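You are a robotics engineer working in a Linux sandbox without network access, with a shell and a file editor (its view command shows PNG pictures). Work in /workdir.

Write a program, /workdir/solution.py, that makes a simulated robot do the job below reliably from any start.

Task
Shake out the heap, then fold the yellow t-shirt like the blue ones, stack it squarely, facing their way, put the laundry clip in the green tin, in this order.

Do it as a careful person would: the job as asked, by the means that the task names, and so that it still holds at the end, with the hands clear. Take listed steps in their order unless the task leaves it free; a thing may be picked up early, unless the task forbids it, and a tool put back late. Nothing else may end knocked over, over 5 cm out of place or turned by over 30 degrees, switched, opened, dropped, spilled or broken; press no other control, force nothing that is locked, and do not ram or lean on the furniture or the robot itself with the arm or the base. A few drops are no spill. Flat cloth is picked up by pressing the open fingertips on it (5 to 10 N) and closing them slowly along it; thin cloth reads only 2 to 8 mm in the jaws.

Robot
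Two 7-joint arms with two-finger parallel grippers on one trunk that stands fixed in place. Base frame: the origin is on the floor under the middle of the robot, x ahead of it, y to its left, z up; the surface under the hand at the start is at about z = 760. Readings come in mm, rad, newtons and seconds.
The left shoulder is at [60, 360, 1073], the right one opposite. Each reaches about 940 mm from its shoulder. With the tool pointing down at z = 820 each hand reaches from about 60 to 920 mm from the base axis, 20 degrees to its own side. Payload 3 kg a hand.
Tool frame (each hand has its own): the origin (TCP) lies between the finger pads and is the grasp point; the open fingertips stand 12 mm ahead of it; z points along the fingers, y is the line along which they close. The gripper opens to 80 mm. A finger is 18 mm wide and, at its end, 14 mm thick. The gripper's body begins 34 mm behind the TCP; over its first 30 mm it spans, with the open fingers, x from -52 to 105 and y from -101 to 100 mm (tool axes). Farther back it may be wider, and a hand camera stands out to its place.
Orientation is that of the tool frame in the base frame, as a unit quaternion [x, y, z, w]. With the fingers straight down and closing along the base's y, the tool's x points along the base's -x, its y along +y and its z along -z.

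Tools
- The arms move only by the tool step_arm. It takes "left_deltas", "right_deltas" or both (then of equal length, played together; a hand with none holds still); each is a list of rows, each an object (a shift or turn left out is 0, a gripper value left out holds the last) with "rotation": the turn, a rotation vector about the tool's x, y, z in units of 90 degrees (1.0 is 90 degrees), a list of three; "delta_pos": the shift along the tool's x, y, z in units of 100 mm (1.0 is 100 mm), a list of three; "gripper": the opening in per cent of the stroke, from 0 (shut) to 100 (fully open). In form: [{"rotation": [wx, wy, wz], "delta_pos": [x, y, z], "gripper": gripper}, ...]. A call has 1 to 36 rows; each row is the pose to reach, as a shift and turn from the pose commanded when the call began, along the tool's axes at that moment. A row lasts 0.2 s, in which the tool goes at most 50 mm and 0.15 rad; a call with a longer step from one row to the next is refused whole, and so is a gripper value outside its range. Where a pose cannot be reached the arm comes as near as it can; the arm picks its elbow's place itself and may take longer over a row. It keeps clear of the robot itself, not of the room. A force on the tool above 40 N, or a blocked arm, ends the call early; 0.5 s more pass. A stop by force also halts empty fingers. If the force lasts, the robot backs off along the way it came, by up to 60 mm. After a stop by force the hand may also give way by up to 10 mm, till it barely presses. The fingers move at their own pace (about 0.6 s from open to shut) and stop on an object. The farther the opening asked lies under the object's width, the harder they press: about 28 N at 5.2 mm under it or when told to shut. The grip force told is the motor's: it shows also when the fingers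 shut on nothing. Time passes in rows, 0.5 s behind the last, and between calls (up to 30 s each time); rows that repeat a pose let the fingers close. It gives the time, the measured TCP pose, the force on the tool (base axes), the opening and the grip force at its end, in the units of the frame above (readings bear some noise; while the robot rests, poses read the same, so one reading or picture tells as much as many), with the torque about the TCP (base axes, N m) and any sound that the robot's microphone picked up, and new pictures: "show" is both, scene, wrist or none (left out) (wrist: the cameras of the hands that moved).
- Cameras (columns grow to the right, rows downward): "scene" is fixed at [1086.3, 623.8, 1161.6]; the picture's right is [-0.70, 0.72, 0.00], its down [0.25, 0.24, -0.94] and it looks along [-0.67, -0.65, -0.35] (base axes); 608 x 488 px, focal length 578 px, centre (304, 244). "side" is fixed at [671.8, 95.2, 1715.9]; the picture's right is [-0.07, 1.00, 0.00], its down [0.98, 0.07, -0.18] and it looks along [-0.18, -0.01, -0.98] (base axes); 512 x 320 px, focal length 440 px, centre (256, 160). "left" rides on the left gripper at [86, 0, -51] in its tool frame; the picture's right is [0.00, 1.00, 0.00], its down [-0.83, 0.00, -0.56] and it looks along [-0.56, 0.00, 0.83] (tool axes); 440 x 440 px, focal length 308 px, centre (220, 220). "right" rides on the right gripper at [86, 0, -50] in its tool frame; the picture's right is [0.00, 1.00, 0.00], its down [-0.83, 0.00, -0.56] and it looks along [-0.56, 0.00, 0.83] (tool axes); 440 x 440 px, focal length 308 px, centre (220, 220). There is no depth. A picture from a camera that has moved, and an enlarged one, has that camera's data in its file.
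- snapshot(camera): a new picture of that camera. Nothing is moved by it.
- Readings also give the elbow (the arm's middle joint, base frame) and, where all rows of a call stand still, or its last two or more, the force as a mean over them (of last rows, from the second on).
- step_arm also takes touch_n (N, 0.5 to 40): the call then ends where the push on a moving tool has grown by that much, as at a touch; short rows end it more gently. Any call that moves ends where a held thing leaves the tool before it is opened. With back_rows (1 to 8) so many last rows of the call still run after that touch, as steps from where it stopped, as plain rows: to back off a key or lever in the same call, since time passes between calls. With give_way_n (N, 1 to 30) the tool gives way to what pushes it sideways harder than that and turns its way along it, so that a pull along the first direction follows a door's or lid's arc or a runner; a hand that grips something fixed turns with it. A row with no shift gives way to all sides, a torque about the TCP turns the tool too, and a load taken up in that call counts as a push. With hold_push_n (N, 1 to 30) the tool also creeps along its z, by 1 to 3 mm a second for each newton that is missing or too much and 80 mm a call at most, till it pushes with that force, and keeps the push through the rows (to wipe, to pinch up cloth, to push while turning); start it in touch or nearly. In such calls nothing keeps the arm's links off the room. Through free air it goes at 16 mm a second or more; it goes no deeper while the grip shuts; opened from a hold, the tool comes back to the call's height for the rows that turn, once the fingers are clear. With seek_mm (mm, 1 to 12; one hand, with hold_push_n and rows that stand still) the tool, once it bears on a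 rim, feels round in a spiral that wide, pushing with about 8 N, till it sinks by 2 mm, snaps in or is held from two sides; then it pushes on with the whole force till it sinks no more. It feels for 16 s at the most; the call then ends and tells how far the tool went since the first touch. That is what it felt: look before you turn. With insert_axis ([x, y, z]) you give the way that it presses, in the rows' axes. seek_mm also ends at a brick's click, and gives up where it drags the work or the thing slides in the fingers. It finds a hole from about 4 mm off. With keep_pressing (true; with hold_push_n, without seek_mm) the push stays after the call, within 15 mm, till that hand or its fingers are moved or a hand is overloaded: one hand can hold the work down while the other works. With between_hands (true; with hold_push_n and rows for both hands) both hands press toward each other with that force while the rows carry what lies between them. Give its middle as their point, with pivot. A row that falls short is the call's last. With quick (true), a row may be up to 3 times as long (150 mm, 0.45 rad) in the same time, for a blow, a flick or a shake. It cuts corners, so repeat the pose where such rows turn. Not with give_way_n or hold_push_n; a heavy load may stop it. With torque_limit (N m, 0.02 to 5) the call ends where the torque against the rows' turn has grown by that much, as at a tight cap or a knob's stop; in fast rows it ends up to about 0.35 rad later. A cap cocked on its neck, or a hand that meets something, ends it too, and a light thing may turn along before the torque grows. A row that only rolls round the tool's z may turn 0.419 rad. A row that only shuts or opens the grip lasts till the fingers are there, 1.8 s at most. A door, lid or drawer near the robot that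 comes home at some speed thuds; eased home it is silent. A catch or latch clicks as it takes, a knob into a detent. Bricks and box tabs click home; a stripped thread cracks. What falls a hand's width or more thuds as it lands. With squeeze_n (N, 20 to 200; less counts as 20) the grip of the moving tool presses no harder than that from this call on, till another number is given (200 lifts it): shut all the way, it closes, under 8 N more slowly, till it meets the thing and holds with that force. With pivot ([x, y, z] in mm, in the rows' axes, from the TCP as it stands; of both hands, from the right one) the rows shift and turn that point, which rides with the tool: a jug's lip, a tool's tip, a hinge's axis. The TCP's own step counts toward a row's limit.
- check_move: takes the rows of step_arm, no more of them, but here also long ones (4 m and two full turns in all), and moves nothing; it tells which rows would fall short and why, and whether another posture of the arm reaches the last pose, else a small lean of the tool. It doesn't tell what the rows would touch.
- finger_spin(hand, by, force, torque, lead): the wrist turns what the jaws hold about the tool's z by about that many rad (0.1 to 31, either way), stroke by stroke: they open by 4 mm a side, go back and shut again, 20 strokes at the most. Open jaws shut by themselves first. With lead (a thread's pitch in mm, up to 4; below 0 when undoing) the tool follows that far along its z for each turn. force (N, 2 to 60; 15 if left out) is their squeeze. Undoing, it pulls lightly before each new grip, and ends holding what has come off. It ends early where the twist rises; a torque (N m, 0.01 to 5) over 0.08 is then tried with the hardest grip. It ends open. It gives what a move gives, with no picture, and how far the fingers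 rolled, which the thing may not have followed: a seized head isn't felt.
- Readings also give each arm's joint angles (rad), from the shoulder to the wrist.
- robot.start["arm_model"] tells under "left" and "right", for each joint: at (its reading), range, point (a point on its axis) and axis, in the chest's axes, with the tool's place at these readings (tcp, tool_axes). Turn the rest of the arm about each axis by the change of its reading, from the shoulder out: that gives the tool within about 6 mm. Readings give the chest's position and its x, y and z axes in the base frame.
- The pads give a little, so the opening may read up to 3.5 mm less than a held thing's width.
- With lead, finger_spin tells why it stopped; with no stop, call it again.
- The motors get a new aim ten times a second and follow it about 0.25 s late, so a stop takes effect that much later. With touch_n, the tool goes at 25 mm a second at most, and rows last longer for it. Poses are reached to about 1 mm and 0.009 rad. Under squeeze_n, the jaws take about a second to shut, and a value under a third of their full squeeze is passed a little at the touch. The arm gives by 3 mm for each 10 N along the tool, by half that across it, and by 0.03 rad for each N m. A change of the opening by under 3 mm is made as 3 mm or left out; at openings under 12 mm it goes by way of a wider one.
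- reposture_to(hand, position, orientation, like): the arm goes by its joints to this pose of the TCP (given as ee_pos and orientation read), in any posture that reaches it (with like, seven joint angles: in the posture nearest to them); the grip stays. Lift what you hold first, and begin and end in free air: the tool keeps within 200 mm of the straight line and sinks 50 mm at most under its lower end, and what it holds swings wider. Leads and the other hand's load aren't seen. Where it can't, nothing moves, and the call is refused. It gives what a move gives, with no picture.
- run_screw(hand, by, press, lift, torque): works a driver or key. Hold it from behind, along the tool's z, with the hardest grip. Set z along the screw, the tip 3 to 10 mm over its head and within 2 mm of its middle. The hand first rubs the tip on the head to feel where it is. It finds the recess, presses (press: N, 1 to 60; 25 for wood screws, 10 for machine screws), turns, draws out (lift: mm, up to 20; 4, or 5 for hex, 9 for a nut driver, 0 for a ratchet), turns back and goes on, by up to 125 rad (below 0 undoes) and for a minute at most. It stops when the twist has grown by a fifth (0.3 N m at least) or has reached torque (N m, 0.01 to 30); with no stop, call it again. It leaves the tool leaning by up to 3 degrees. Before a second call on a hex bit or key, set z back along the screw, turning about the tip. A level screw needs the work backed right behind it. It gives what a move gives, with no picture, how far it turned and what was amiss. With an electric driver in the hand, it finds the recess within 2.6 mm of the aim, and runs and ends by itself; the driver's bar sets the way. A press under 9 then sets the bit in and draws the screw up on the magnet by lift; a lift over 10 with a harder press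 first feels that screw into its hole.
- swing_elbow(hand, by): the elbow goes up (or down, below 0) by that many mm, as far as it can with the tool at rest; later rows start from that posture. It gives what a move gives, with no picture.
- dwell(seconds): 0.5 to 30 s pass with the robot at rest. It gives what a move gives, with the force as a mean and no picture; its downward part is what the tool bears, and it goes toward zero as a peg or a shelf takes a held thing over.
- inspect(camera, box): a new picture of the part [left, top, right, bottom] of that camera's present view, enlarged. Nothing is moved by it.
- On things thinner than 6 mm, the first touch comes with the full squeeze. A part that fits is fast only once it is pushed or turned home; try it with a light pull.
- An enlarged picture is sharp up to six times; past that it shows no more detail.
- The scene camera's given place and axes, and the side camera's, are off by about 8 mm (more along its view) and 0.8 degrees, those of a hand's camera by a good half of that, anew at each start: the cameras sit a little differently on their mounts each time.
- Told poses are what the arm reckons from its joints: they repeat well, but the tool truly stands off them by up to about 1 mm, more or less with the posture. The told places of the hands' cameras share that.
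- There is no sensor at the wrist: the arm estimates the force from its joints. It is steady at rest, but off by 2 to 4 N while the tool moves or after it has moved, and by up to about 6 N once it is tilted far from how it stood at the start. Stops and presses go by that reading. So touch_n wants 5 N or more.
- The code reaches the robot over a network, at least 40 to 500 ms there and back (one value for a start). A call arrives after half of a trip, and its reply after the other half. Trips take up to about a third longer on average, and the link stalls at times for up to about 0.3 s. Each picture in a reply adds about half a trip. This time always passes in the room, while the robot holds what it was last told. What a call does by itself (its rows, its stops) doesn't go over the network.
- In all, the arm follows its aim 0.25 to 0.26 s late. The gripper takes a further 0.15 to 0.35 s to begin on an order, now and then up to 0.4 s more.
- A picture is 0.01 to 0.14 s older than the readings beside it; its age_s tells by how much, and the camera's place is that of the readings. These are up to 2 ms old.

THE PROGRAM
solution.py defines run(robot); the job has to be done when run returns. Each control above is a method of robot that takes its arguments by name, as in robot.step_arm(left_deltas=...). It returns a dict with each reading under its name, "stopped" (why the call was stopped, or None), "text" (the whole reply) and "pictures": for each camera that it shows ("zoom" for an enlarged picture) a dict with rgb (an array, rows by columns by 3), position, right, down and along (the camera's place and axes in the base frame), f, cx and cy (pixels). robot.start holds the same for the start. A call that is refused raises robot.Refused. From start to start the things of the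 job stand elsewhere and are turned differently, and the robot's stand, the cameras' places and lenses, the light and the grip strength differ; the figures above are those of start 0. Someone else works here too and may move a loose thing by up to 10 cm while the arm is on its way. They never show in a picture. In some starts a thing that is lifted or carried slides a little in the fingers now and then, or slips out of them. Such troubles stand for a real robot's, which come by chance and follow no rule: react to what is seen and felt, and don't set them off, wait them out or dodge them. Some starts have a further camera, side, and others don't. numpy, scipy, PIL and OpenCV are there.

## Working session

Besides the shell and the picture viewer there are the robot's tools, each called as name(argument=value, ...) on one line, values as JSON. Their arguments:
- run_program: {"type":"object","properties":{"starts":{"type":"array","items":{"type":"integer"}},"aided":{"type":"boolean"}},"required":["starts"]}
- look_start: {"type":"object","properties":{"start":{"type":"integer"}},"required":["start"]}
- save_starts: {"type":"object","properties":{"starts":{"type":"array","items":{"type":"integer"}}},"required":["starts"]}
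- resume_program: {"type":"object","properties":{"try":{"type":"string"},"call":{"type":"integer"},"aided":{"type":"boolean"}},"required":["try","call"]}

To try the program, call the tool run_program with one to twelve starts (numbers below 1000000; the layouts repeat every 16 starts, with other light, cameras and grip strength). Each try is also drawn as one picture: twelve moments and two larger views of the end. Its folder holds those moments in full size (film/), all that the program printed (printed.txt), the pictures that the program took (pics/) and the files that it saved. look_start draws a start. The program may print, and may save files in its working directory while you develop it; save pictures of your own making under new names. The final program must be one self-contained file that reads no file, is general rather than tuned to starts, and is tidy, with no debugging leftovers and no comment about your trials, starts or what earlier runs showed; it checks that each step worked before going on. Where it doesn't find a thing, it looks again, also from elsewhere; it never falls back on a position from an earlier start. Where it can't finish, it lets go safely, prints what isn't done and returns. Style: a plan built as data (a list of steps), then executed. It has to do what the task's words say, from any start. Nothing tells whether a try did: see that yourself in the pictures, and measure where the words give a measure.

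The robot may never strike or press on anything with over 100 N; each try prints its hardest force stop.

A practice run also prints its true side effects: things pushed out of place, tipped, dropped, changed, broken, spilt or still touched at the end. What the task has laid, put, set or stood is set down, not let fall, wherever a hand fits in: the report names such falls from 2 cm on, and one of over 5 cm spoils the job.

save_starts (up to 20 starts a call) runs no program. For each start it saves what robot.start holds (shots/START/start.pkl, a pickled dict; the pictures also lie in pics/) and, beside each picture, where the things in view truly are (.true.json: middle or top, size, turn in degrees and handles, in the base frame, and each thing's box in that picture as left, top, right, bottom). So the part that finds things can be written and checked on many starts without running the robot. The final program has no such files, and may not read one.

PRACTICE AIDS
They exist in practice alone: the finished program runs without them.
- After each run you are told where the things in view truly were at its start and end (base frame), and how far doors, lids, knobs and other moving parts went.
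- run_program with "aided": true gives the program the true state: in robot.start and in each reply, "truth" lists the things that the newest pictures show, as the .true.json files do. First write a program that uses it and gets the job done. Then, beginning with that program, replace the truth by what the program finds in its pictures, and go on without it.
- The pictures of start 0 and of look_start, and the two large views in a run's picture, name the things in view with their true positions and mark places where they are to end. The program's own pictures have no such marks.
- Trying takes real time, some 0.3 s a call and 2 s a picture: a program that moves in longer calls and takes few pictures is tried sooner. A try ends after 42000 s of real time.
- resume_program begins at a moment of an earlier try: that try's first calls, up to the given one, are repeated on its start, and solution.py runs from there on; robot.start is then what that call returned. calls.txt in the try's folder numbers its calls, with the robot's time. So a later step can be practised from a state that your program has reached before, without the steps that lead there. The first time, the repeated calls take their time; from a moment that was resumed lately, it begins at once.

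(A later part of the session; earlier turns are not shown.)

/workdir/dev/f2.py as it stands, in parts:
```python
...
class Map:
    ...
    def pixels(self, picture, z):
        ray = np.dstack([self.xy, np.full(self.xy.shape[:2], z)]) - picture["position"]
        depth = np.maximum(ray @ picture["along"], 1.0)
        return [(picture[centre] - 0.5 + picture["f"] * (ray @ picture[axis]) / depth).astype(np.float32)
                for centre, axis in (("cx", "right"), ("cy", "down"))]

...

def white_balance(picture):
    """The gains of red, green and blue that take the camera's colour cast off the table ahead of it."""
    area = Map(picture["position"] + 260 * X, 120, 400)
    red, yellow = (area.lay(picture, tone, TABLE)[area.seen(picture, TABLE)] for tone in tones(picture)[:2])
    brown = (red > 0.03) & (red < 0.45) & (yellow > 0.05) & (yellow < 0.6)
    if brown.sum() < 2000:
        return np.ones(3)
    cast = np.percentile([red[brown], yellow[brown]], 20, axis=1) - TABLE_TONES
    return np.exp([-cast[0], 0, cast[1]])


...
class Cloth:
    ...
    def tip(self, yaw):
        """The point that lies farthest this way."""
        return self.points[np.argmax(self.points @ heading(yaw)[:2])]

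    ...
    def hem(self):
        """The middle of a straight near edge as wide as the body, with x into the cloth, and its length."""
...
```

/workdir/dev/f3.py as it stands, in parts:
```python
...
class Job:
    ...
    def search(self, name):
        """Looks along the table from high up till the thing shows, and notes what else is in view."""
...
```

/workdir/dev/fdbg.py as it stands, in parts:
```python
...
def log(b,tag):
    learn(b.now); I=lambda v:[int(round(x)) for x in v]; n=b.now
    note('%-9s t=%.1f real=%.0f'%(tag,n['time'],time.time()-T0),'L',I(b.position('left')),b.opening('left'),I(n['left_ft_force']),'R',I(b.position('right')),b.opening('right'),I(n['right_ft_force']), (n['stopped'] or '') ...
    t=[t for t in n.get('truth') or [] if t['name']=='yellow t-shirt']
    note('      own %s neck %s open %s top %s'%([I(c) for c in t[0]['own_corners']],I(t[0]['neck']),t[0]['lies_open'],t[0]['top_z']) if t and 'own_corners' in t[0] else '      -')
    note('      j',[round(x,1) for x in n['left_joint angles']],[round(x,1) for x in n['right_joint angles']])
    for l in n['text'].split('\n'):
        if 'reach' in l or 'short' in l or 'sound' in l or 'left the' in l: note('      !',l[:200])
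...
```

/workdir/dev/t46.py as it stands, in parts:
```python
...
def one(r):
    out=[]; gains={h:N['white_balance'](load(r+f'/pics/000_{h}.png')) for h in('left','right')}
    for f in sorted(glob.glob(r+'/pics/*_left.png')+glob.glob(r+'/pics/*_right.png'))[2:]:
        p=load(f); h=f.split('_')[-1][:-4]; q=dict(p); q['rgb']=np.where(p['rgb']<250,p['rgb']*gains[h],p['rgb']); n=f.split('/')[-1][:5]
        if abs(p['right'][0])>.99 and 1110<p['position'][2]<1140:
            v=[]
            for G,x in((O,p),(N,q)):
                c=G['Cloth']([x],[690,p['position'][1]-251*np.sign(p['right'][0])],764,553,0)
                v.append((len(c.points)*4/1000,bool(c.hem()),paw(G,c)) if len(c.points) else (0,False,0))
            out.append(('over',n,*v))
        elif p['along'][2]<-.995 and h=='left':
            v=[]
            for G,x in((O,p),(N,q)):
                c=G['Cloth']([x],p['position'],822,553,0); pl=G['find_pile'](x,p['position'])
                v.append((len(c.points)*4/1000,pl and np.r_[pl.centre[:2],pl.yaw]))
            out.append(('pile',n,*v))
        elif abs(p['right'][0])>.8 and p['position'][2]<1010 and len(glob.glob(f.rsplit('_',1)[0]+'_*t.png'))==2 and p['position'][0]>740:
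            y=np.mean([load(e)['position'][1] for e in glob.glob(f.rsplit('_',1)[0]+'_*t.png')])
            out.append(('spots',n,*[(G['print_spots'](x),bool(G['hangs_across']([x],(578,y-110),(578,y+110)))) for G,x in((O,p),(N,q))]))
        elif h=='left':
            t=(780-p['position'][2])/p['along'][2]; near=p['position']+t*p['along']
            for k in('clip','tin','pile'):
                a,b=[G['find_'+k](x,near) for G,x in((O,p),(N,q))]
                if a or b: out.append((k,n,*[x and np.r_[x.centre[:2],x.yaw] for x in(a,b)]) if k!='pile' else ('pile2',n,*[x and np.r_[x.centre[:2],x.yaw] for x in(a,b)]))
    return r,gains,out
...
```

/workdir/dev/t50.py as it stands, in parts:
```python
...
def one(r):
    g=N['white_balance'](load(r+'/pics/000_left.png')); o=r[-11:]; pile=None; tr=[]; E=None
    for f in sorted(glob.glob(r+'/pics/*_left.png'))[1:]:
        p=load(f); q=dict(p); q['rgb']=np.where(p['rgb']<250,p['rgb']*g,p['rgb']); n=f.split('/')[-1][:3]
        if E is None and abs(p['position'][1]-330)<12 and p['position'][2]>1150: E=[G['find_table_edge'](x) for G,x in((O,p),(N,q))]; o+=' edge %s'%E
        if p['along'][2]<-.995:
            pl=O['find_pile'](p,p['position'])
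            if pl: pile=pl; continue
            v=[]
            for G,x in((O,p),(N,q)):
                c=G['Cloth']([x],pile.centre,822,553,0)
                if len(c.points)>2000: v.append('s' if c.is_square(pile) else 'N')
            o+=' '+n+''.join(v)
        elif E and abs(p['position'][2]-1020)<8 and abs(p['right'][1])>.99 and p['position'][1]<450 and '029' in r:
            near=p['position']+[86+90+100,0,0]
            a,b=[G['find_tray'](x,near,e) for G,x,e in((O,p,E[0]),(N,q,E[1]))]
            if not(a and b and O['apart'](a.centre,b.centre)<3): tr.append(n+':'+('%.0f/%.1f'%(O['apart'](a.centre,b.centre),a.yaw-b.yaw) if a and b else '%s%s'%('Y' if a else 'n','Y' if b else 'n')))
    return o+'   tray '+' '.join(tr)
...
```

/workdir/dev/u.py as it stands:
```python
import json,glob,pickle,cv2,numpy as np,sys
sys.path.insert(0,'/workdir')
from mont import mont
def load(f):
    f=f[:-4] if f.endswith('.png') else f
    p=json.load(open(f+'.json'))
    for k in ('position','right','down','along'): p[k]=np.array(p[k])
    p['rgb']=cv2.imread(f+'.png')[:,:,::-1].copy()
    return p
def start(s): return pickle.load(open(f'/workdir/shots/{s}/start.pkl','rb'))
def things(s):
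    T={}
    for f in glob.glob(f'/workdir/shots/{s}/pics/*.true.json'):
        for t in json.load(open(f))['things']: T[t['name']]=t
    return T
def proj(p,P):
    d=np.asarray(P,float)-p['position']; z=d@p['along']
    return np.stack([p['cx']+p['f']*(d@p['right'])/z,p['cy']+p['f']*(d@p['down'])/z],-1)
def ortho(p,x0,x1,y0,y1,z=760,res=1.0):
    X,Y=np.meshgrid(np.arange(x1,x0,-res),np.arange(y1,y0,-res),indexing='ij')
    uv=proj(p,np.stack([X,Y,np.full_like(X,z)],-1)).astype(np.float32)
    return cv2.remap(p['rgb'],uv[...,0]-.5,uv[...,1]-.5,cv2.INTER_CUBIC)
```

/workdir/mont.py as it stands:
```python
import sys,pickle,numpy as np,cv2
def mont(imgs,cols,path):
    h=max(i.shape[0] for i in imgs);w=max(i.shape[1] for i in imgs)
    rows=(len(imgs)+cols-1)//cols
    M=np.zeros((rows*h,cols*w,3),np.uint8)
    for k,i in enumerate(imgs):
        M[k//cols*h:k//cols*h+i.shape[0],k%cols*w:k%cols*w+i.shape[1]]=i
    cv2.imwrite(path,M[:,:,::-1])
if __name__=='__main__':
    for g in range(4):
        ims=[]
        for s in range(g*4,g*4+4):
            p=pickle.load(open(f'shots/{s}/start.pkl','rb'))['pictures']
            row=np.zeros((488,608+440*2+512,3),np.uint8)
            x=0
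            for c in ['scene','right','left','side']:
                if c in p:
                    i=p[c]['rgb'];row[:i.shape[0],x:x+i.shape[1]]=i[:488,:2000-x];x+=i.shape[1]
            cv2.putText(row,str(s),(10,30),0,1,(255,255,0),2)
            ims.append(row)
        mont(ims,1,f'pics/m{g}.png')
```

View /workdir/pics/a.png

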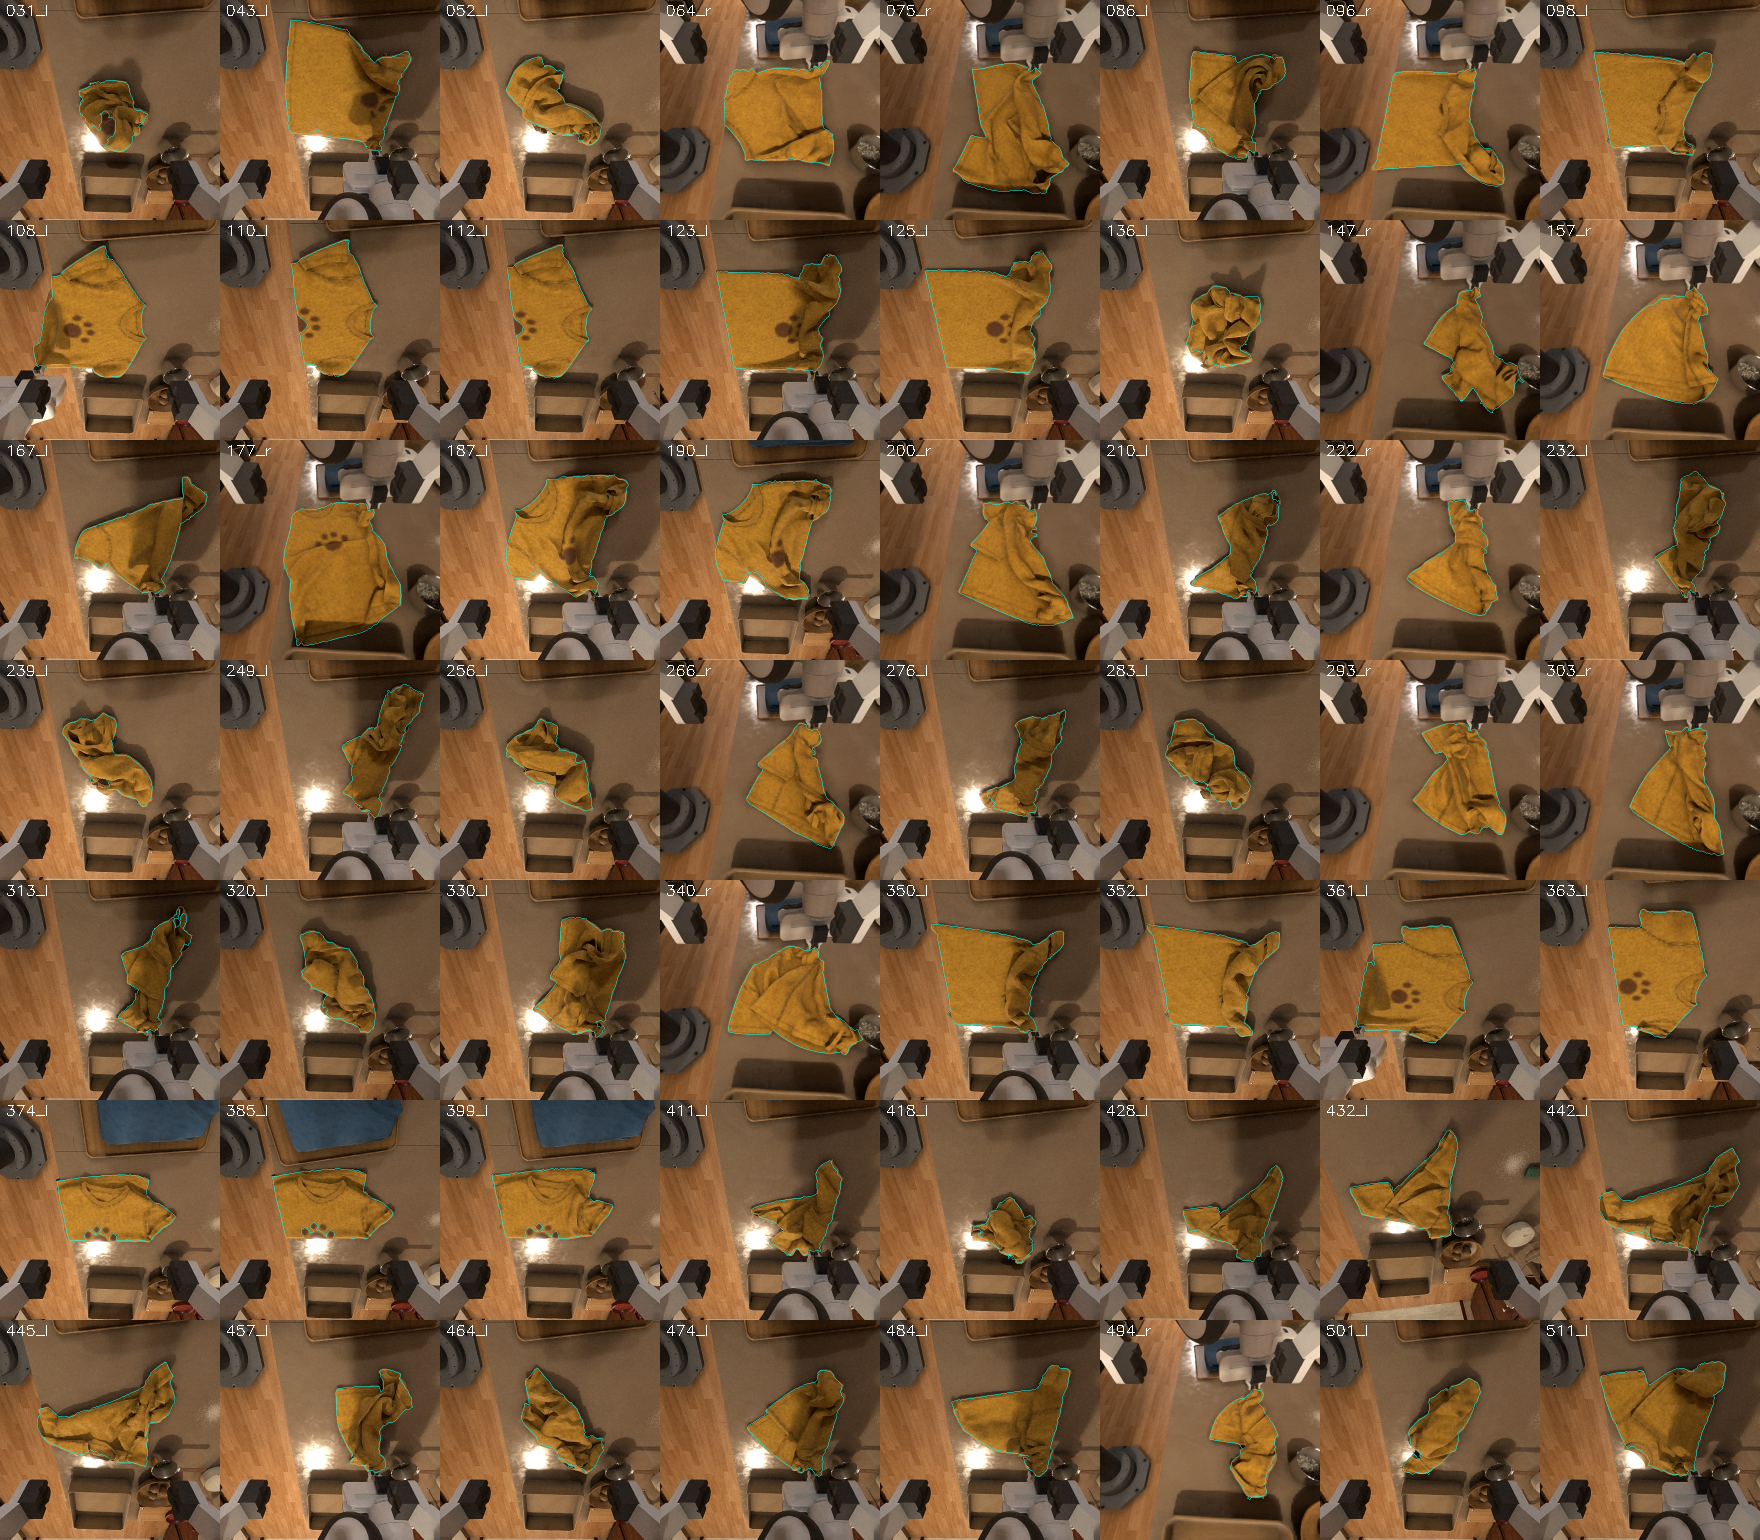

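```bash
cd /workdir/dev && cat > t52.py <<'E'
import glob,re,sys
for r in sorted(glob.glob('/workdir/runs/02[3-8]_start*')+glob.glob('/workdir/runs/03*_start*')):
    try: L=open(r+'/log.txt').read().split('\n')
    except: continue
    e=[l for l in L if l.startswith('edge')]
    if not e: continue
    edge=float(e[0].split()[1])
    for i,l in enumerate(L):
        if l.startswith('draped'):
            P=[re.search(r'array\(\[ *([-\d.]+) *, *([-\d.]+)',x) for x in L[i:i+45] if x.startswith('paw')][:2]
            sc=[x.split()[-1] for x in L[i:i+45] if x.startswith('paw')][:2]
            own=[re.search(r'neck \[(\d+), (-?\d+)',x) for x in L[i:i+45] if 'neck' in x]
            print(r[-11:],'edge %.0f'%edge,'pad-edge',[round(float(p[1])-edge) for p in P],sc,'neck',[int(o[1]) for o in own][:6])
E
python3 t52.py; grep -n -A40 '^draped' ../runs/030_start112/log.txt | head -60 | cut -c1-200
```

```text
/023_start0 edge 558 pad-edge [78, 99] ['0.92', '0.87'] neck [831, 830, 830, 830, 815, 662]
023_start10 edge 554 pad-edge [76, 91] ['0.93', '0.83'] neck [845, 829, 829, 829, 815, 659]
023_start11 edge 558 pad-edge [74, 97] ['0.97', '0.89'] neck [829, 826, 826, 826, 810, 666]
023_start12 edge 550 pad-edge [80, 95] ['0.98', '0.87'] neck [836, 833, 833, 833, 820, 650]
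024_start17 edge 544 pad-edge [90] ['0.58'] neck [829, 829, 829, 829, 829, 829]
024_start22 edge 548 pad-edge [86, 99] ['0.96', '0.77'] neck [828, 828, 828, 828, 816, 660]
024_start26 edge 550 pad-edge [80, 93] ['0.97', '0.89'] neck [831, 829, 829, 829, 815, 659]
024_start26 edge 550 pad-edge [76, 91] ['0.97', '0.93'] neck [825, 824, 824, 824, 809, 666]
024_start28 edge 551 pad-edge [81, 93] ['0.94', '0.87'] neck [832, 830, 830, 830, 815, 670]
024_start31 edge 549 pad-edge [89, 91] ['0.96', '0.8'] neck [837, 835, 835, 835, 818, 658]
024_start32 edge 550 pad-edge [78, 93] ['0.98', '0.88'] neck [830, 827, 827, 827, 813, 660]
024_start36 edge 556 pad-edge [] [] neck [589, 505, 507, 507, 507, 507]
025_start17 edge 544 pad-edge [90, 88] ['0.98', '0.96'] neck [840, 838, 838, 836, 836, 836]
025_start19 edge 552 pad-edge [88, 86] ['0.89', '0.88'] neck [836, 836, 836, 836, 836, 836]
025_start26 edge 550 pad-edge [86, 80] ['0.97', '0.96'] neck [834, 834, 834, 832, 832, 832]
025_start28 edge 553 pad-edge [91, 91] ['0.88', '0.92'] neck [843, 842, 842, 842, 842, 842]
025_start28 edge 553 pad-edge [79, 77] ['0.84', '0.84'] neck [839, 836, 836, 835, 835, 835]
025_start29 edge 555 pad-edge [81, 78] ['0.96', '0.93'] neck [833, 832, 832, 831, 831, 831]
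025_start30 edge 544 pad-edge [98, 97] ['0.95', '0.95'] neck [812, 813, 813, 813, 813, 813]
025_start31 edge 548 pad-edge [88, 84] ['0.95', '0.96'] neck [844, 841, 841, 839, 839, 839]
025_start32 edge 550 pad-edge [86, 82] ['0.97', '0.95'] neck [836, 832, 832, 831, 831, 831]
027_start17 edge 544 pad-edge [100, 100] ['0.96', '0.94'] neck [842, 842, 842, 841, 841, 841]
027_start54 edge 559 pad-edge [75, 74] ['0.96', '0.97'] neck [833, 830, 830, 830, 830, 830]
027_start58 edge 546 pad-edge [96, 96] ['0.92', '0.92'] neck [840, 841, 841, 841, 841, 841]
028_start17 edge 544 pad-edge [100, 98] ['0.97', '0.98'] neck [845, 844, 844, 844, 844, 844]
028_start58 edge 546 pad-edge [82, 78] ['0.89', '0.9'] neck [821, 820, 820, 819, 819, 819]
028_start60 edge 560 pad-edge [76, 75] ['0.92', '0.89'] neck [834, 832, 832, 831, 831, 831]
028_start63 edge 551 pad-edge [91, 90] ['0.96', '0.95'] neck [841, 841, 841, 840, 840, 840]
30_start101 edge 547 pad-edge [35, 11] ['0.89', '0.88'] neck [785, 780, 780, 759, 759, 759]
30_start101 edge 547 pad-edge [97, 95] ['0.95', '0.97'] neck [845, 845, 845, 845, 845, 845]
30_start105 edge 548 pad-edge [76, 70] ['0.94', '0.92'] neck [822, 821, 821, 817, 817, 817]
30_start106 edge 552 pad-edge [80, 78] ['0.95', '0.96'] neck [832, 829, 829, 827, 827, 827]
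30_start108 edge 546 pad-edge [82, 79] ['0.94', '0.95'] neck [836, 832, 832, 829, 829, 829]
30_start112 edge 554 pad-edge [30, -6] ['0.93', '0.8'] neck [789, 779, 779, 750, 750, 750]
30_start112 edge 554 pad-edge [46, 28] ['0.95', '0.93'] neck [799, 795, 795, 781, 781, 781]
030_start98 edge 555 pad-edge [79, 77] ['0.91', '0.89'] neck [838, 837, 837, 836, 836, 836]
311:draped    t=231.0 real=2618 L [460, 39, 800] 3.0 [-2, 1, -1] R [460, -219, 800] 3.4 [0, 1, 0] 
312-      own [[438, 63, 713], [452, -229, 719], [711, -256, 767], [708, 100, 785]] neck [789, -70, 762] open 0.76 top 799.0
313-      j [0.4, 0.4, 0.3, 2.3, -0.3, 0.4, -0.7] [0.4, 0.3, -0.1, 2.6, 0.1, 0.3, -1.3]
314-.release  t=232.6 real=2651 L [460, 39, 889] 44.8 [-3, 0, -4] R [461, -219, 800] 3.4 [0, 2, 0] 
315-      own [[532, -45, 560], [450, -230, 719], [711, -256, 767], [682, 100, 785]] neck [779, -64, 762] open 0.66 top 799.0
316-      j [0.3, 0.2, 0.4, 2.4, -0.1, 0.6, -0.8] [0.4, 0.3, -0.1, 2.6, 0.1, 0.3, -1.3]
317-look      t=234.4 real=2685 L [690, 75, 1080] 79.8 [0, -1, -3] R [461, -219, 800] 3.4 [0, 2, 0] 
318-      own [[522, -42, 559], [450, -230, 719], [711, -256, 767], [682, 100, 785]] neck [779, -64, 762] open 0.66 top 799.0
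319-      j [0.2, 0.5, 0.3, 1.4, -0.1, 1.3, -1.1] [0.4, 0.3, -0.1, 2.6, 0.1, 0.3, -1.3]
320-paw Place(centre=array([584. , -96.1,   0. ]), yaw=10.0) 0.93
321-collar [790.  -64.1   0. ] 105.22357150372724 208.1730049742281 True
322-.release  t=236.4 real=2721 L [690, 74, 1080] 79.8 [-2, 0, -3] R [460, -219, 890] 45.2 [1, 0, 1] 
323-      own [[556, 47, 523], [559, -249, 542], [671, -262, 766], [673, 94, 785]] neck [750, -76, 762] open 0.5 top 790.0
324-      j [0.2, 0.5, 0.3, 1.4, -0.1, 1.3, -1.1] [0.4, -0.0, -0.1, 2.7, -0.0, 0.5, -1.2]
325-STEP fold the shirt across
326-look      t=238.1 real=2749 L [636, 58, 1080] 79.8 [-2, -2, 1] R [635, -272, 1080] 80.2 [2, 2, 1] 
327-      own [[547, 47, 523], [547, -250, 542], [671, -262, 766], [673, 93, 785]] neck [750, -76, 762] open 0.5 top 790.0
328-      j [0.2, 0.3, 0.3, 1.6, -0.1, 1.2, -1.0] [0.3, 0.1, -0.2, 1.9, 0.0, 1.1, -1.4]
329-paw Place(centre=array([548.9, -90.7,   0. ]), yaw=5.0) 0.8
330-collar [760.9 -79.7   0. ] 102.3132444994293 212.2851855405836 True
331-shirt Place(centre=array([548.9, -90.7,   0. ]), yaw=2.9702306071965126) {'left': -26.0, 'right': -26.0}
332-TROUBLE the shirt does not lie flat
333-.recover  t=239.4 real=2762 L [634, 58, 1080] 79.8 [-2, 0, 1] R [635, -272, 1080] 80.2 [2, 2, 1] 
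334-      own [[549, 47, 523], [551, -250, 542], [671, -262, 766], [673, 93, 785]] neck [750, -76, 762] open 0.49 top 790.0
335-      j [0.2, 0.3, 0.3, 1.6, -0.1, 1.2, -1.0] [0.3, 0.1, -0.2, 1.9, 0.0, 1.1, -1.4]
336-STEP shake out the heap
337-look      t=240.6 real=2764 L [647, 67, 1080] 79.8 [-1, -2, -1] R [647, -263, 1080] 80.2 [0, 0, 1] 
338-      own [[549, 47, 523], [551, -250, 542], [671, -262, 766], [673, 93, 785]] neck [750, -76, 762] open 0.49 top 790.0
339-      j [0.2, 0.3, 0.3, 1.6, -0.1, 1.2, -1.0] [0.3, 0.1, -0.2, 1.9, 0.0, 1.1, -1.4]
340-pinch {'left': Place(centre=array([650.4,  90.1,   0. ]), yaw=-100.0), 'right': Place(centre=array([ 668.4, -263.9,    0. ]), yaw=90.0)} {'left': 1, 'right': -7}
341-over      t=243.2 real=2772 L [651, 91, 804] 39.5 [-3, 0, -2] R [668, -260, 803] 39.9 [0, 1, 0] 
342-      own [[549, 47, 523], [551, -250, 542], [671, -262, 766], [673, 93, 785]] neck [750, -76, 762] open 0.49 top 790.0
343-      j [0.2, 0.7, 0.2, 1.8, -0.2, 0.7, -1.2] [0.3, 0.6, -0.2, 1.9, -0.0, 0.6, -1.3]
344-pinched   t=248.8 real=2889 L [650, 90, 776] 4.9 [-1, 0, 7] R [668, -263, 777] 5.3 [-1, 1, 7] 
345-      own [[544, 54, 533], [543, -254, 551], [669, -266, 769], [653, 98, 762]] neck [744, -78, 762] open 0.47 top 781.0
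346-      j [0.2, 0.8, 0.2, 1.8, -0.2, 0.6, -1.2] [0.3, 0.7, -0.1, 1.9, -0.0, 0.6, -1.3]
347-hang      t=251.8 real=2948 L [521, 81, 1166] 4.9 [-2, -1, -2] R [520, -261, 1166] 5.3 [-1, 2, 1] 
348-      own [[536, 68, 820], [543, -244, 824], [520, -263, 1158], [523, 90, 1152]] neck [546, -85, 1066] open 0.16 top 1169.0
349-      j [0.2, -0.1, 0.3, 1.9, 0.0, 1.3, -1.0] [0.3, -0.3, -0.1, 2.1, -0.0, 1.3, -1.3]
350-widened   t=253.8 real=2980 L [519, 99, 1170] 4.9 [1, -2, -3] R [520, -279, 1170] 5.3 [-1, 1, 0] 
351-      own [[503, 65, 826], [511, -245, 830], [521, -281, 1162], [521, 108, 1156]] neck [537, -85, 1092] open 0.13 top 1173.0
--
1147:draped    t=878.0 real=9617 L [459, 39, 800] 2.7 [-1, 1, -2] R [460, -219, 800] 3.0 [0, 0, 2] 
1148-      own [[439, 61, 746], [428, -220, 721], [716, -295, 773], [722, 54, 761]] neck [799, -119, 762] open 0.78 top 799.0
1149-      j [0.6, 0.4, 0.1, 2.3, -0.1, 0.4, -0.9] [0.7, 0.3, -0.3, 2.6, 0.3, 0.3, -1.5]
1150-.release  t=879.8 real=9633 L [461, 39, 890] 45.2 [1, -1, -1] R [460, -219, 800] 3.0 [0, 1, 1] 
1151-      own [[553, -19, 591], [427, -220, 722], [716, -295, 774], [710, 55, 761]] neck [795, -114, 762] open 0.7 top 799.0
1152-      j [0.6, 0.2, 0.1, 2.4, -0.0, 0.6, -0.9] [0.7, 0.3, -0.3, 2.6, 0.3, 0.3, -1.5]
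1153-look      t=881.6 real=9648 L [690, 75, 1080] 80.2 [-2, -1, -2] R [460, -219, 800] 3.0 [1, -1, 1] 
1154-      own [[536, -10, 588], [430, -220, 721], [716, -295, 774], [710, 55, 761]] neck [795, -114, 762] open 0.7 top 799.0
1155-      j [0.5, 0.5, -0.0, 1.4, 0.0, 1.3, -1.2] [0.7, 0.3, -0.3, 2.6, 0.3, 0.3, -1.5]
1156-paw Place(centre=array([ 600. , -114.1,    0. ]), yaw=0.0) 0.95
1157-collar [ 808.  -120.1    0. ] 108.07404868885037 208.08652046684813 True
1158-.release  t=883.4 real=9662 L [690, 74, 1080] 80.2 [-3, 0, -2] R [461, -219, 890] 45.2 [1, 1, 0] 
1159-      own [[559, 59, 579], [529, -239, 553], [702, -296, 773], [706, 54, 761]] neck [781, -120, 762] open 0.59 top 782.0
1160-      j [0.5, 0.5, -0.0, 1.4, 0.0, 1.3, -1.2] [0.8, -0.0, -0.4, 2.6, -0.0, 0.5, -1.2]
1161-STEP fold the shirt across
1162-look      t=885.1 real=9674 L [642, 44, 1080] 80.2 [-3, 0, -1] R [643, -285, 1080] 80.2 [1, -1, 3] 
1163-      own [[552, 59, 579], [538, -239, 552], [702, -296, 773], [706, 54, 761]] neck [781, -120, 762] open 0.58 top 782.0
1164-      j [0.5, 0.4, -0.0, 1.6, 0.0, 1.2, -1.1] [0.6, 0.1, -0.5, 1.9, 0.1, 1.1, -1.5]
```

```bash
cd /workdir/dev && for s in 75 112; do grep -n -B14 -A3 'pinched *FAIL' ../runs/030_start$s/log.txt | cut -c1-230; echo; done; for s in 105 108; do grep -n -B6 -A4 'over *FAIL' ../runs/030_start$s/log.txt | cut -c1-260; echo; done
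```

```text
118-      own [[755, -60, 762], [680, 53, 762], [619, 20, 761], [794, -149, 761]] neck [709, -40, 777] open 0.25 top 838.0
119-      j [-0.1, 0.0, 0.1, 1.5, 0.0, 1.6, -1.6] [0.3, 0.8, 0.0, 1.2, -0.0, 1.1, -1.3]
120-TROUBLE the hem does not come to lie flat
121-.recover  t=86.8 real=810 L [610, 392, 1291] 44.5 [1, 0, 0] R [785, -139, 910] 45.1 [2, 0, -1] 
122-      own [[755, -60, 762], [680, 53, 762], [619, 20, 761], [794, -149, 761]] neck [709, -40, 777] open 0.25 top 838.0
123-      j [-0.1, 0.0, 0.1, 1.5, -0.0, 1.6, -1.6] [0.3, 0.8, 0.0, 1.2, -0.0, 1.1, -1.3]
124-STEP shake out the heap
125-look      t=88.9 real=812 L [690, 131, 1079] 79.6 [0, -1, 1] R [690, -198, 1080] 80.0 [1, 2, 1] 
126-      own [[755, -60, 762], [680, 53, 762], [619, 20, 761], [794, -149, 761]] neck [709, -40, 777] open 0.25 top 838.0
127-      j [0.1, 0.4, 0.3, 1.5, -0.1, 1.2, -1.2] [0.2, 0.3, 0.0, 1.6, -0.0, 1.2, -1.3]
128-pinch {'left': Place(centre=array([686. ,  46.7,   0. ]), yaw=-110.0), 'right': Place(centre=array([ 794. , -145.3,    0. ]), yaw=120.0)} {'left': 10, 'right': 10}
129-over      t=91.9 real=825 L [688, 51, 803] 39.7 [0, 0, 1] R [797, -149, 803] 39.9 [1, 1, 0] 
130-      own [[755, -60, 762], [680, 53, 762], [619, 20, 761], [794, -149, 761]] neck [709, -40, 777] open 0.25 top 836.0
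131-      j [0.2, 0.8, 0.3, 1.6, -0.1, 0.7, -1.5] [0.2, 1.1, 0.1, 1.0, 0.1, 1.1, -1.9]
132:pinched FAIL t=97.2 real=914 L [688, 47, 779] 4.4 [0, -1, 2] R [796, -145, 780] 4.2 [1, 1, 1] stopped in row 15 (right hand): the force on the tool passed its limit at 40 N (the readings are from after th
133-      own [[754, -57, 761], [689, 50, 761], [618, 19, 761], [792, -148, 761]] neck [708, -39, 776] open 0.24 top 831.0
134-      j [0.2, 0.9, 0.3, 1.6, -0.1, 0.7, -1.5] [0.2, 1.1, 0.1, 1.0, 0.1, 1.0, -1.9]
135-TROUBLE stopped in row 15 (right hand): the force on the tool passed its limit at 40 N (the readings are from after the stop); the commanded pose is now the measured one

1260-pinched   t=947.5 real=10050 L [755, -8, 778] 6.5 [-3, 3, 10] R [730, -148, 773] 0.0 [-2, -1, 10] 
1261-      own [[539, 72, 715], [806, 78, 762], [837, 3, 772], [530, 13, 669]] neck [702, 60, 769] open 0.44 top 795.0
1262-      j [0.2, 1.2, 0.4, 1.0, -0.1, 0.9, -1.3] [0.5, 0.9, -0.3, 1.6, 0.5, 0.7, -1.5]
1263-TROUBLE again ['right']
1264-.pinch    t=948.9 real=10069 L [755, -8, 778] 6.5 [-3, 3, 10] R [731, -151, 780] 66.1 [2, 0, 1] 
1265-      own [[539, 72, 715], [806, 78, 762], [837, 3, 772], [530, 13, 669]] neck [702, 60, 769] open 0.44 top 795.0
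1266-      j [0.2, 1.2, 0.4, 1.0, -0.1, 0.9, -1.3] [0.5, 0.9, -0.3, 1.6, 0.5, 0.7, -1.5]
1267-pinched   t=951.9 real=10102 L [755, -8, 778] 6.5 [-2, 2, 10] R [731, -148, 773] 0.0 [-3, -2, 12] 
1268-      own [[539, 72, 715], [806, 78, 762], [837, 3, 772], [531, 13, 669]] neck [702, 60, 769] open 0.44 top 795.0
1269-      j [0.2, 1.2, 0.4, 1.0, -0.1, 0.9, -1.3] [0.5, 0.9, -0.2, 1.6, 0.5, 0.7, -1.4]
1270-TROUBLE again ['right']
1271-.pinch    t=953.3 real=10116 L [755, -8, 778] 6.5 [-4, 2, 10] R [731, -151, 780] 72.2 [1, 1, 2] 
1272-      own [[539, 72, 715], [806, 78, 762], [837, 3, 772], [530, 13, 669]] neck [702, 60, 769] open 0.44 top 795.0
1273-      j [0.2, 1.2, 0.4, 1.0, -0.1, 0.9, -1.3] [0.5, 0.9, -0.2, 1.6, 0.5, 0.7, -1.4]
1274:pinched FAIL t=955.9 real=10141 L [756, -8, 778] 6.5 [-4, 1, 2] R [730, -148, 773] 45.6 [-1, 2, 3] stopped in row 9 (right hand): the force on the tool passed its limit at 40 N (the readings are from after the
1275-      own [[539, 71, 715], [806, 78, 762], [838, 3, 772], [530, 11, 670]] neck [702, 60, 769] open 0.44 top 796.0
1276-      j [0.2, 1.2, 0.4, 1.0, -0.1, 0.9, -1.3] [0.5, 0.9, -0.2, 1.6, 0.5, 0.7, -1.4]
1277-TROUBLE stopped in row 9 (right hand): the force on the tool passed its limit at 40 N (the readings are from after the stop); the commanded pose is now the measured one

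335-look      t=245.8 real=3543 L [670, 77, 1081] 79.8 [0, -1, -2] R [800, -213, 822] 7.2 [-2, 0, 0] 
336-      own [[791, 51, 762], [717, -23, 762], [798, -229, 804], [653, -167, 768]] neck [731, -226, 782] open 0.29 top 849.0
337-      j [0.2, 0.4, 0.3, 1.5, -0.1, 1.2, -1.1] [0.3, 1.0, -0.1, 1.2, 0.1, 1.0, -1.4]
338-hem Place(centre=array([ 679. , -176.1,    0. ]), yaw=24.98123960621605) 194.164878389476 True
339-STEP shake again left
340-pinch {'left': Place(centre=array([668. , -94.1,   0. ]), yaw=-90.0)} {'left': 10}
341:over FAIL t=248.0 real=3594 L [668, -58, 938] 39.8 [3, 0, 0] R [799, -213, 823] 7.2 [0, 0, -1] 
342-      own [[791, 51, 762], [717, -23, 762], [797, -229, 804], [653, -167, 768]] neck [731, -226, 782] open 0.29 top 850.0
343-      j [0.3, 0.7, 0.3, 1.4, -0.1, 0.9, -0.9] [0.3, 1.0, -0.1, 1.2, 0.1, 1.0, -1.4]
344-      ! left hand out of reach, approached as far as the arm can: row 3 (row 3: the arm would meet the other arm; short by 13.0 mm and 0.017 rad)
345-TROUBLE a hand did not get where it was sent

189-look      t=145.5 real=1828 L [670, 112, 1080] 79.9 [1, 0, 0] R [797, -179, 823] 4.0 [0, -1, 1] 
190-      own [[746, 101, 768], [629, -58, 762], [788, -169, 794], [791, 76, 793]] neck [749, -10, 776] open 0.3 top 836.0
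191-      j [0.2, 0.3, 0.2, 1.6, -0.1, 1.2, -1.1] [0.3, 1.0, -0.1, 1.2, 0.1, 1.0, -1.4]
192-hem Place(centre=array([696. ,  23.3,   0. ]), yaw=-34.824489156956794) 224.1428116179504 True
193-STEP shake again left
194-pinch {'left': Place(centre=array([664. , -62.7,   0. ]), yaw=-90.0)} {'left': 10}
195:over FAIL t=147.1 real=1849 L [664, -26, 938] 40.0 [1, 0, -1] R [797, -179, 822] 4.0 [0, -1, 2] 
196-      own [[746, 101, 768], [629, -58, 762], [788, -169, 793], [791, 76, 793]] neck [749, -10, 776] open 0.3 top 836.0
197-      j [0.3, 0.6, 0.3, 1.6, -0.0, 0.9, -1.0] [0.3, 1.0, -0.1, 1.2, 0.1, 1.0, -1.4]
198-      ! left hand out of reach, approached as far as the arm can: row 3 (row 3: the arm would meet the other arm; short by 15.0 mm and 0.017 rad)
199-TROUBLE a hand did not get where it was sent
```

```bash
cd /workdir/dev && grep -n -B22 'does not hang' ../runs/030_start112/log.txt | grep -v '  j \[' | cut -c1-190; echo; grep -n -B26 'clip is not in the fingers' ../runs/030_start72/log.txt | grep -v -E '  j \[|own \[|^[0-9]+-  +-$' | cut -c1-170;  grep -n -A22 'clip is not in the fingers' ../runs/030_start72/log.txt | grep seen; echo; grep -n -B12 -A16 'carry_clip FAIL' ../runs/030_start109/log.txt | grep -v -E '  j \[|own \[|^[0-9]+-  +-$' | cut -c1-170
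python3 - <<'E'
import glob,re
for r in sorted(glob.glob('/workdir/runs/02[3-8]_start*')+glob.glob('/workdir/runs/030_start*')):
    try: L=open(r+'/log.txt').read().split('\n')
    except: continue
    o=[]
    for i,l in enumerate(L):
        if l.startswith('STEP shake again') and L[i+1].startswith('pinch'):
            h=l.split()[-1]; m=re.search(r'array\(\[ *([-\d.]+) *, *([-\d.]+).*yaw=([-\d.]+)',L[i+1]); k=re.search(('R' if h=='left' else 'L')+r' \[(\d+), (-?\d+)',L[i+2])
            dy=abs(float(m[2])-int(k[2]))
            if dy<200: o.append('%s%d,%d,%d%s'%(h[0],float(m[1])-int(k[1]),dy,float(m[3]),' FAIL' if 'FAIL' in L[i+2] else ''))
    if o: print(r[-9:],' | '.join(o))
print([round(float(l.split()[-1])) for r in sorted(glob.glob('/workdir/runs/028_start*')+glob.glob('/workdir/runs/030_start*')) for l in open(r+'/log.txt') if l.startswith('half')])
E
ls ../runs/030_start112/pics | grep -E '^13[0-5].*png'
```

```text
375-STEP spread the shirt face up
376-look      t=268.6 real=3257 L [696, 70, 1078] 79.8 [0, 0, -3] R [696, -260, 1080] 80.2 [0, 1, 2] 
377-      own [[534, 65, 699], [532, -244, 700], [823, -247, 772], [809, 110, 773]] neck [806, -89, 762] open 0.65 top 806.0
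379-hem Place(centre=array([553.7, -90.4,   0. ]), yaw=-0.36262667396250947) 316.0063290505429 True
380-pinch {'left': Place(centre=array([591.4,  49.3,   0. ]), yaw=-90.36262667396251), 'right': Place(centre=array([ 589.6, -230.7,    0. ]), yaw=89.63737332603749)} {'left': 0, 'right': -7}
381-over      t=271.6 real=3265 L [592, 50, 780] 36.1 [-2, -1, 0] R [590, -230, 779] 35.7 [1, 2, 2] 
382-      own [[534, 65, 699], [532, -244, 700], [823, -247, 772], [809, 110, 773]] neck [806, -89, 762] open 0.65 top 806.0
384-pinched   t=274.9 real=3335 L [592, 48, 775] 3.8 [-2, -1, 7] R [590, -231, 775] 3.4 [1, 0, 7] 
385-      own [[530, 66, 719], [531, -247, 719], [815, -251, 770], [812, 113, 773]] neck [806, -90, 762] open 0.68 top 803.0
387-hang      t=278.1 real=3399 L [499, 40, 1206] 3.8 [-1, -3, -2] R [501, -220, 1207] 3.4 [1, 2, 1] 
388-      own [[467, 64, 1106], [461, -230, 1110], [511, -243, 961], [494, 80, 950]] neck [520, -89, 883] open 0.17 top 1206.0
390-shaken    t=280.4 real=3444 L [500, 38, 1210] 3.8 [-2, -1, -3] R [499, -218, 1211] 3.4 [1, -1, 1] 
391-      own [[471, 66, 1110], [461, -228, 1114], [480, -242, 965], [454, 64, 956]] neck [497, -90, 884] open 0.14 top 1211.0
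393-trail     t=283.6 real=3498 L [765, 40, 920] 3.8 [-2, -1, -2] R [764, -220, 920] 3.4 [0, 1, 0] 
394-      own [[731, 65, 821], [725, -230, 823], [651, -275, 773], [640, 66, 779]] neck [575, -90, 762] open 0.47 top 920.0
396:TROUBLE the shirt does not hang by its hem

659-.take_pictures t=490.9 real=5823 L [620, 502, 990] 79.6 [1, -1, 0] R [560, -206, 1100] 79.8 [2, -1, 2] 
662-   seen tin [617.3 401.4] -93.4 err [ 0.3 -0.6] -0.4
663-STEP put the clip in the tin
664-.take_pictures t=492.5 real=5824 L [618, 505, 989] 79.6 [2, -2, 0] R [560, -207, 1099] 79.8 [1, 0, 2] 
667-   seen tin [617.1 401.3] -93.0 err [ 0.1 -0.7] -0.0
668-.take_pictures t=495.2 real=5827 L [547, 661, 976] 79.6 [1, -1, 0] R [560, -205, 1100] 79.8 [2, 0, 1] 
671-   seen clip [638.8 659.2] 0.0 err [ 3.8 -1.8] -2.0
672-over clip t=496.9 real=5829 L [638, 658, 871] 49.6 [0, -1, -1] R [560, -206, 1100] 79.8 [2, -2, 0] 
675-.carry_clip t=498.1 real=5831 L [640, 664, 796] 49.6 [0, 0, 1] R [560, -206, 1100] 79.8 [2, -1, 1] 
678-.carry_clip t=499.5 real=5832 L [640, 664, 776] 49.6 [0, -1, 1] R [560, -205, 1100] 79.8 [2, -1, 1] 
681-clip      t=501.2 real=5834 L [640, 663, 777] 0.0 [0, 0, 1] R [560, -205, 1100] 79.8 [2, -1, 1] 
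684:TROUBLE the clip is not in the fingers
692-   seen tin [617.2 401.9] -93.5 err [ 0.2 -0.1] -0.5
696-   seen clip [625.8 568.2] 0.0 err [1.8 6.2] 2.0

40-   seen tin [616.2 568.4] -81.9 err [1.2 3.4] 0.1
41-STEP set the clip aside
42-.take_pictures t=23.4 real=24 L [541, 361, 976] 79.8 [1, -1, 0] R [560, -242, 1100] 80.1 [1, 1, 0] 
45-   seen clip [644.1 365. ] -104.0 err [3.1 4. ] 1.0
46-over clip t=26.0 real=26 L [645, 365, 870] 49.9 [1, 1, 1] R [560, -242, 1100] 80.1 [1, 1, 1] 
49-.carry_clip t=27.2 real=27 L [643, 356, 797] 49.9 [1, -1, 1] R [560, -242, 1100] 80.1 [1, 1, 0] 
52:.carry_clip FAIL t=28.8 real=28 L [645, 356, 788] 49.9 [2, 0, 2] R [560, -242, 1100] 80.1 [1, 1, 0] stopped in row 2 (left hand): the force on the tool changed by as m
55-TROUBLE stopped in row 2 (left hand): the force on the tool changed by as much as was asked; the commanded pose now lies on the row's line, as far along as the tool go
56-.recover  t=30.3 real=30 L [644, 356, 910] 49.9 [1, 0, 0] R [561, -241, 1100] 80.1 [0, 1, 1] 
59-STEP set the clip aside
60-.take_pictures t=32.8 real=32 L [549, 365, 977] 79.8 [2, 1, -2] R [560, -242, 1100] 80.1 [1, 1, 1] 
63-   seen clip [620.2 405.3] -108.4 err [7.2 1.3] -2.4
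64-over clip t=35.3 real=34 L [620, 406, 869] 49.9 [1, 1, -1] R [560, -242, 1100] 80.1 [0, 2, 1] 
67-.carry_clip t=36.6 real=35 L [617, 399, 796] 49.9 [0, 1, 0] R [559, -243, 1100] 80.1 [0, 0, 1] 
5_start17 r-203,158,90
5_start19 r-78,165,50 | l-216,189,-90 | r-213,177,80
5_start22 l-60,104,-90 FAIL | l-173,66,-50 FAIL | l-176,159,-50
5_start28 r-70,186,50 | l-84,132,-90
5_start29 l-47,166,-90 | r-118,171,90
130_left.png
130_right.png
130_scene.png
133_left.png
133_right.png
133_scene.pngTraceback (most recent call last):
  File "<stdin>", line 9, in <module>
TypeError: 'NoneType' object is not subscriptable
```

```bash
cd /workdir/dev && cat > t53.py <<'E'
from u import *
import re
N={}; exec(open('f1.py').read()+''.join(l for l in open('f2.py') if '#dbg' not in l),N)
rows=[]
for r in sorted(glob.glob('/workdir/runs/030_start*')):
    L=open(r+'/log.txt').read().split('\n'); edge=float([l for l in L if l.startswith('edge')][0].split()[1])
    g={h:N['white_balance'](load(r+f'/pics/000_{h}')) for h in('left','right')}
    def ld(f):
        p=load(f); p['rgb']=np.where(p['rgb']<250,p['rgb']*g[f.split('_')[-1][:-4]],p['rgb']); return p
    F=sorted(glob.glob(r+'/pics/*_left.png')); o=[]
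    for f in F:
        j=json.load(open(f[:-4]+'.json'))
        if not(abs(j['position'][2]-951)<6 and abs(j['position'][0]-edge-212)<25 and abs(j['right'][0])>.9): continue
        P=[ld(f),ld(f.replace('left','right'))]; lane=np.mean([p['position'][1] for p in P])
        c=N['Cloth'](P,[670,lane],764,edge,0); n=int(f.split('/')[-1][:3])
        nx=[e for k in(3,4) for e in glob.glob(r+'/pics/%03d_*t.png'%(n+k))]
        if not nx or not len(c.points): o.append('-'); continue
        d=N['Cloth']([ld(nx[0])],[670,lane],764,edge,0)
        if not len(d.points): continue
        rows.append((c.tip(180)[0]-edge,d.points[:,0].min()-edge)); o.append('%d>%d%s'%(*rows[-1],'H' if d.hem() else ''))
    print(r[-8:],*o)
E
python3 t53.py; python3 - <<'E'
import glob,re
for r in sorted(glob.glob('/workdir/runs/02[5-8]_start*')+glob.glob('/workdir/runs/030_start*')):
    try: L=open(r+'/log.txt').read().split('\n')
    except: continue
    o=[]
    for i,l in enumerate(L):
        if l.startswith('STEP shake again') and L[i+1].startswith('pinch'):
            h=l.split()[-1]; m=re.search(r'array\(\[ *([-\d.]+) *, *([-\d.]+).*yaw=([-\d.]+)',L[i+1]); k=re.search(('R' if h=='left' else 'L')+r' \[(\d+), (-?\d+)',L[i+2])
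            if not k: continue
            dy=abs(float(m[2])-int(k[2]))
            if dy<200: o.append('%s%d,%d,%d%s'%(h[0],float(m[1])-int(k[1]),dy,float(m[3]),' FAIL' if 'FAIL' in L[i+2] else ''))
    if o: print(r[-9:],' | '.join(o))
print([round(float(l.split()[-1])) for r in sorted(glob.glob('/workdir/runs/028_start*')+glob.glob('/workdir/runs/030_start*')) for l in open(r+'/log.txt') if l.startswith('half')])
E
```

```text
start101 49>49H 189>137 203>123 -4>-8 5>-4H -2>9H
start103 45>59H -18>89 -32>-6H
start105 177>103 83>61 71>69 -40>-46 181>109 101>83 81>57 -8>23 -20>-4 -16>-16H
start106 46>40H 62>60 84>90 -5>-11H
start108 4>2H 30>24 148>86 38>32H
start109 93>81H -2>-8 -30>-24 43>29 -8>-10H
start112 -10>-12H -22>-20 27>31 63>63 -6>-14H -8>-6H 99>99 0>3 7>9 -10>-12 -8>-14 51>39 201>57 - 201>133 159>149 57>57 - 73>73 67>65 177>143 137>69 19>13 -6>-18H 63>65 -16>39 0>-26 133>133 53>55 3>19 197>115 -4>1 -8>-10H
_start50 39>41H 99>97H
_start72 108>102 88>88 100>74 -5>-23 174>152 18>8 0>-11H
_start75 28>28H 66>54H
_start88 44>50H 8>2 54>54H
_start98 79>83H -6>-18 -8>-12 21>19H
5_start17 r-203,158,90
5_start19 r-78,165,50 | l-216,189,-90 | r-213,177,80
5_start22 l-60,104,-90 FAIL | l-173,66,-50 FAIL | l-176,159,-50
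5_start28 r-70,186,50 | l-84,132,-90
5_start29 l-47,166,-90 | r-118,171,90
8_start50 l-158,84,-70 FAIL | l-156,108,-80 | l-172,177,-80 | r-151,193,50
_start105 l-154,153,-80 | r-149,103,80 | l-131,118,-90 FAIL | l-158,189,-80
_start108 r-193,189,90 | l-133,116,-90 FAIL
_start109 l-220,178,-130
_start112 r-220,175,50 | r-120,175,80 | l-208,134,-50 | l-221,131,-130 FAIL | l-179,114,-90 FAIL | l-220,150,-130 FAIL | l-164,130,-80
0_start72 l-216,170,-90
0_start98 l-221,150,-130 | r-214,135,90
[-34, -26, -28, -20, -22, -20, -34, -30, -28, -20, -30, -34, -22, -32, -36, -26, -38, 6, -16, -34, -18, -26, -32, -34]
```

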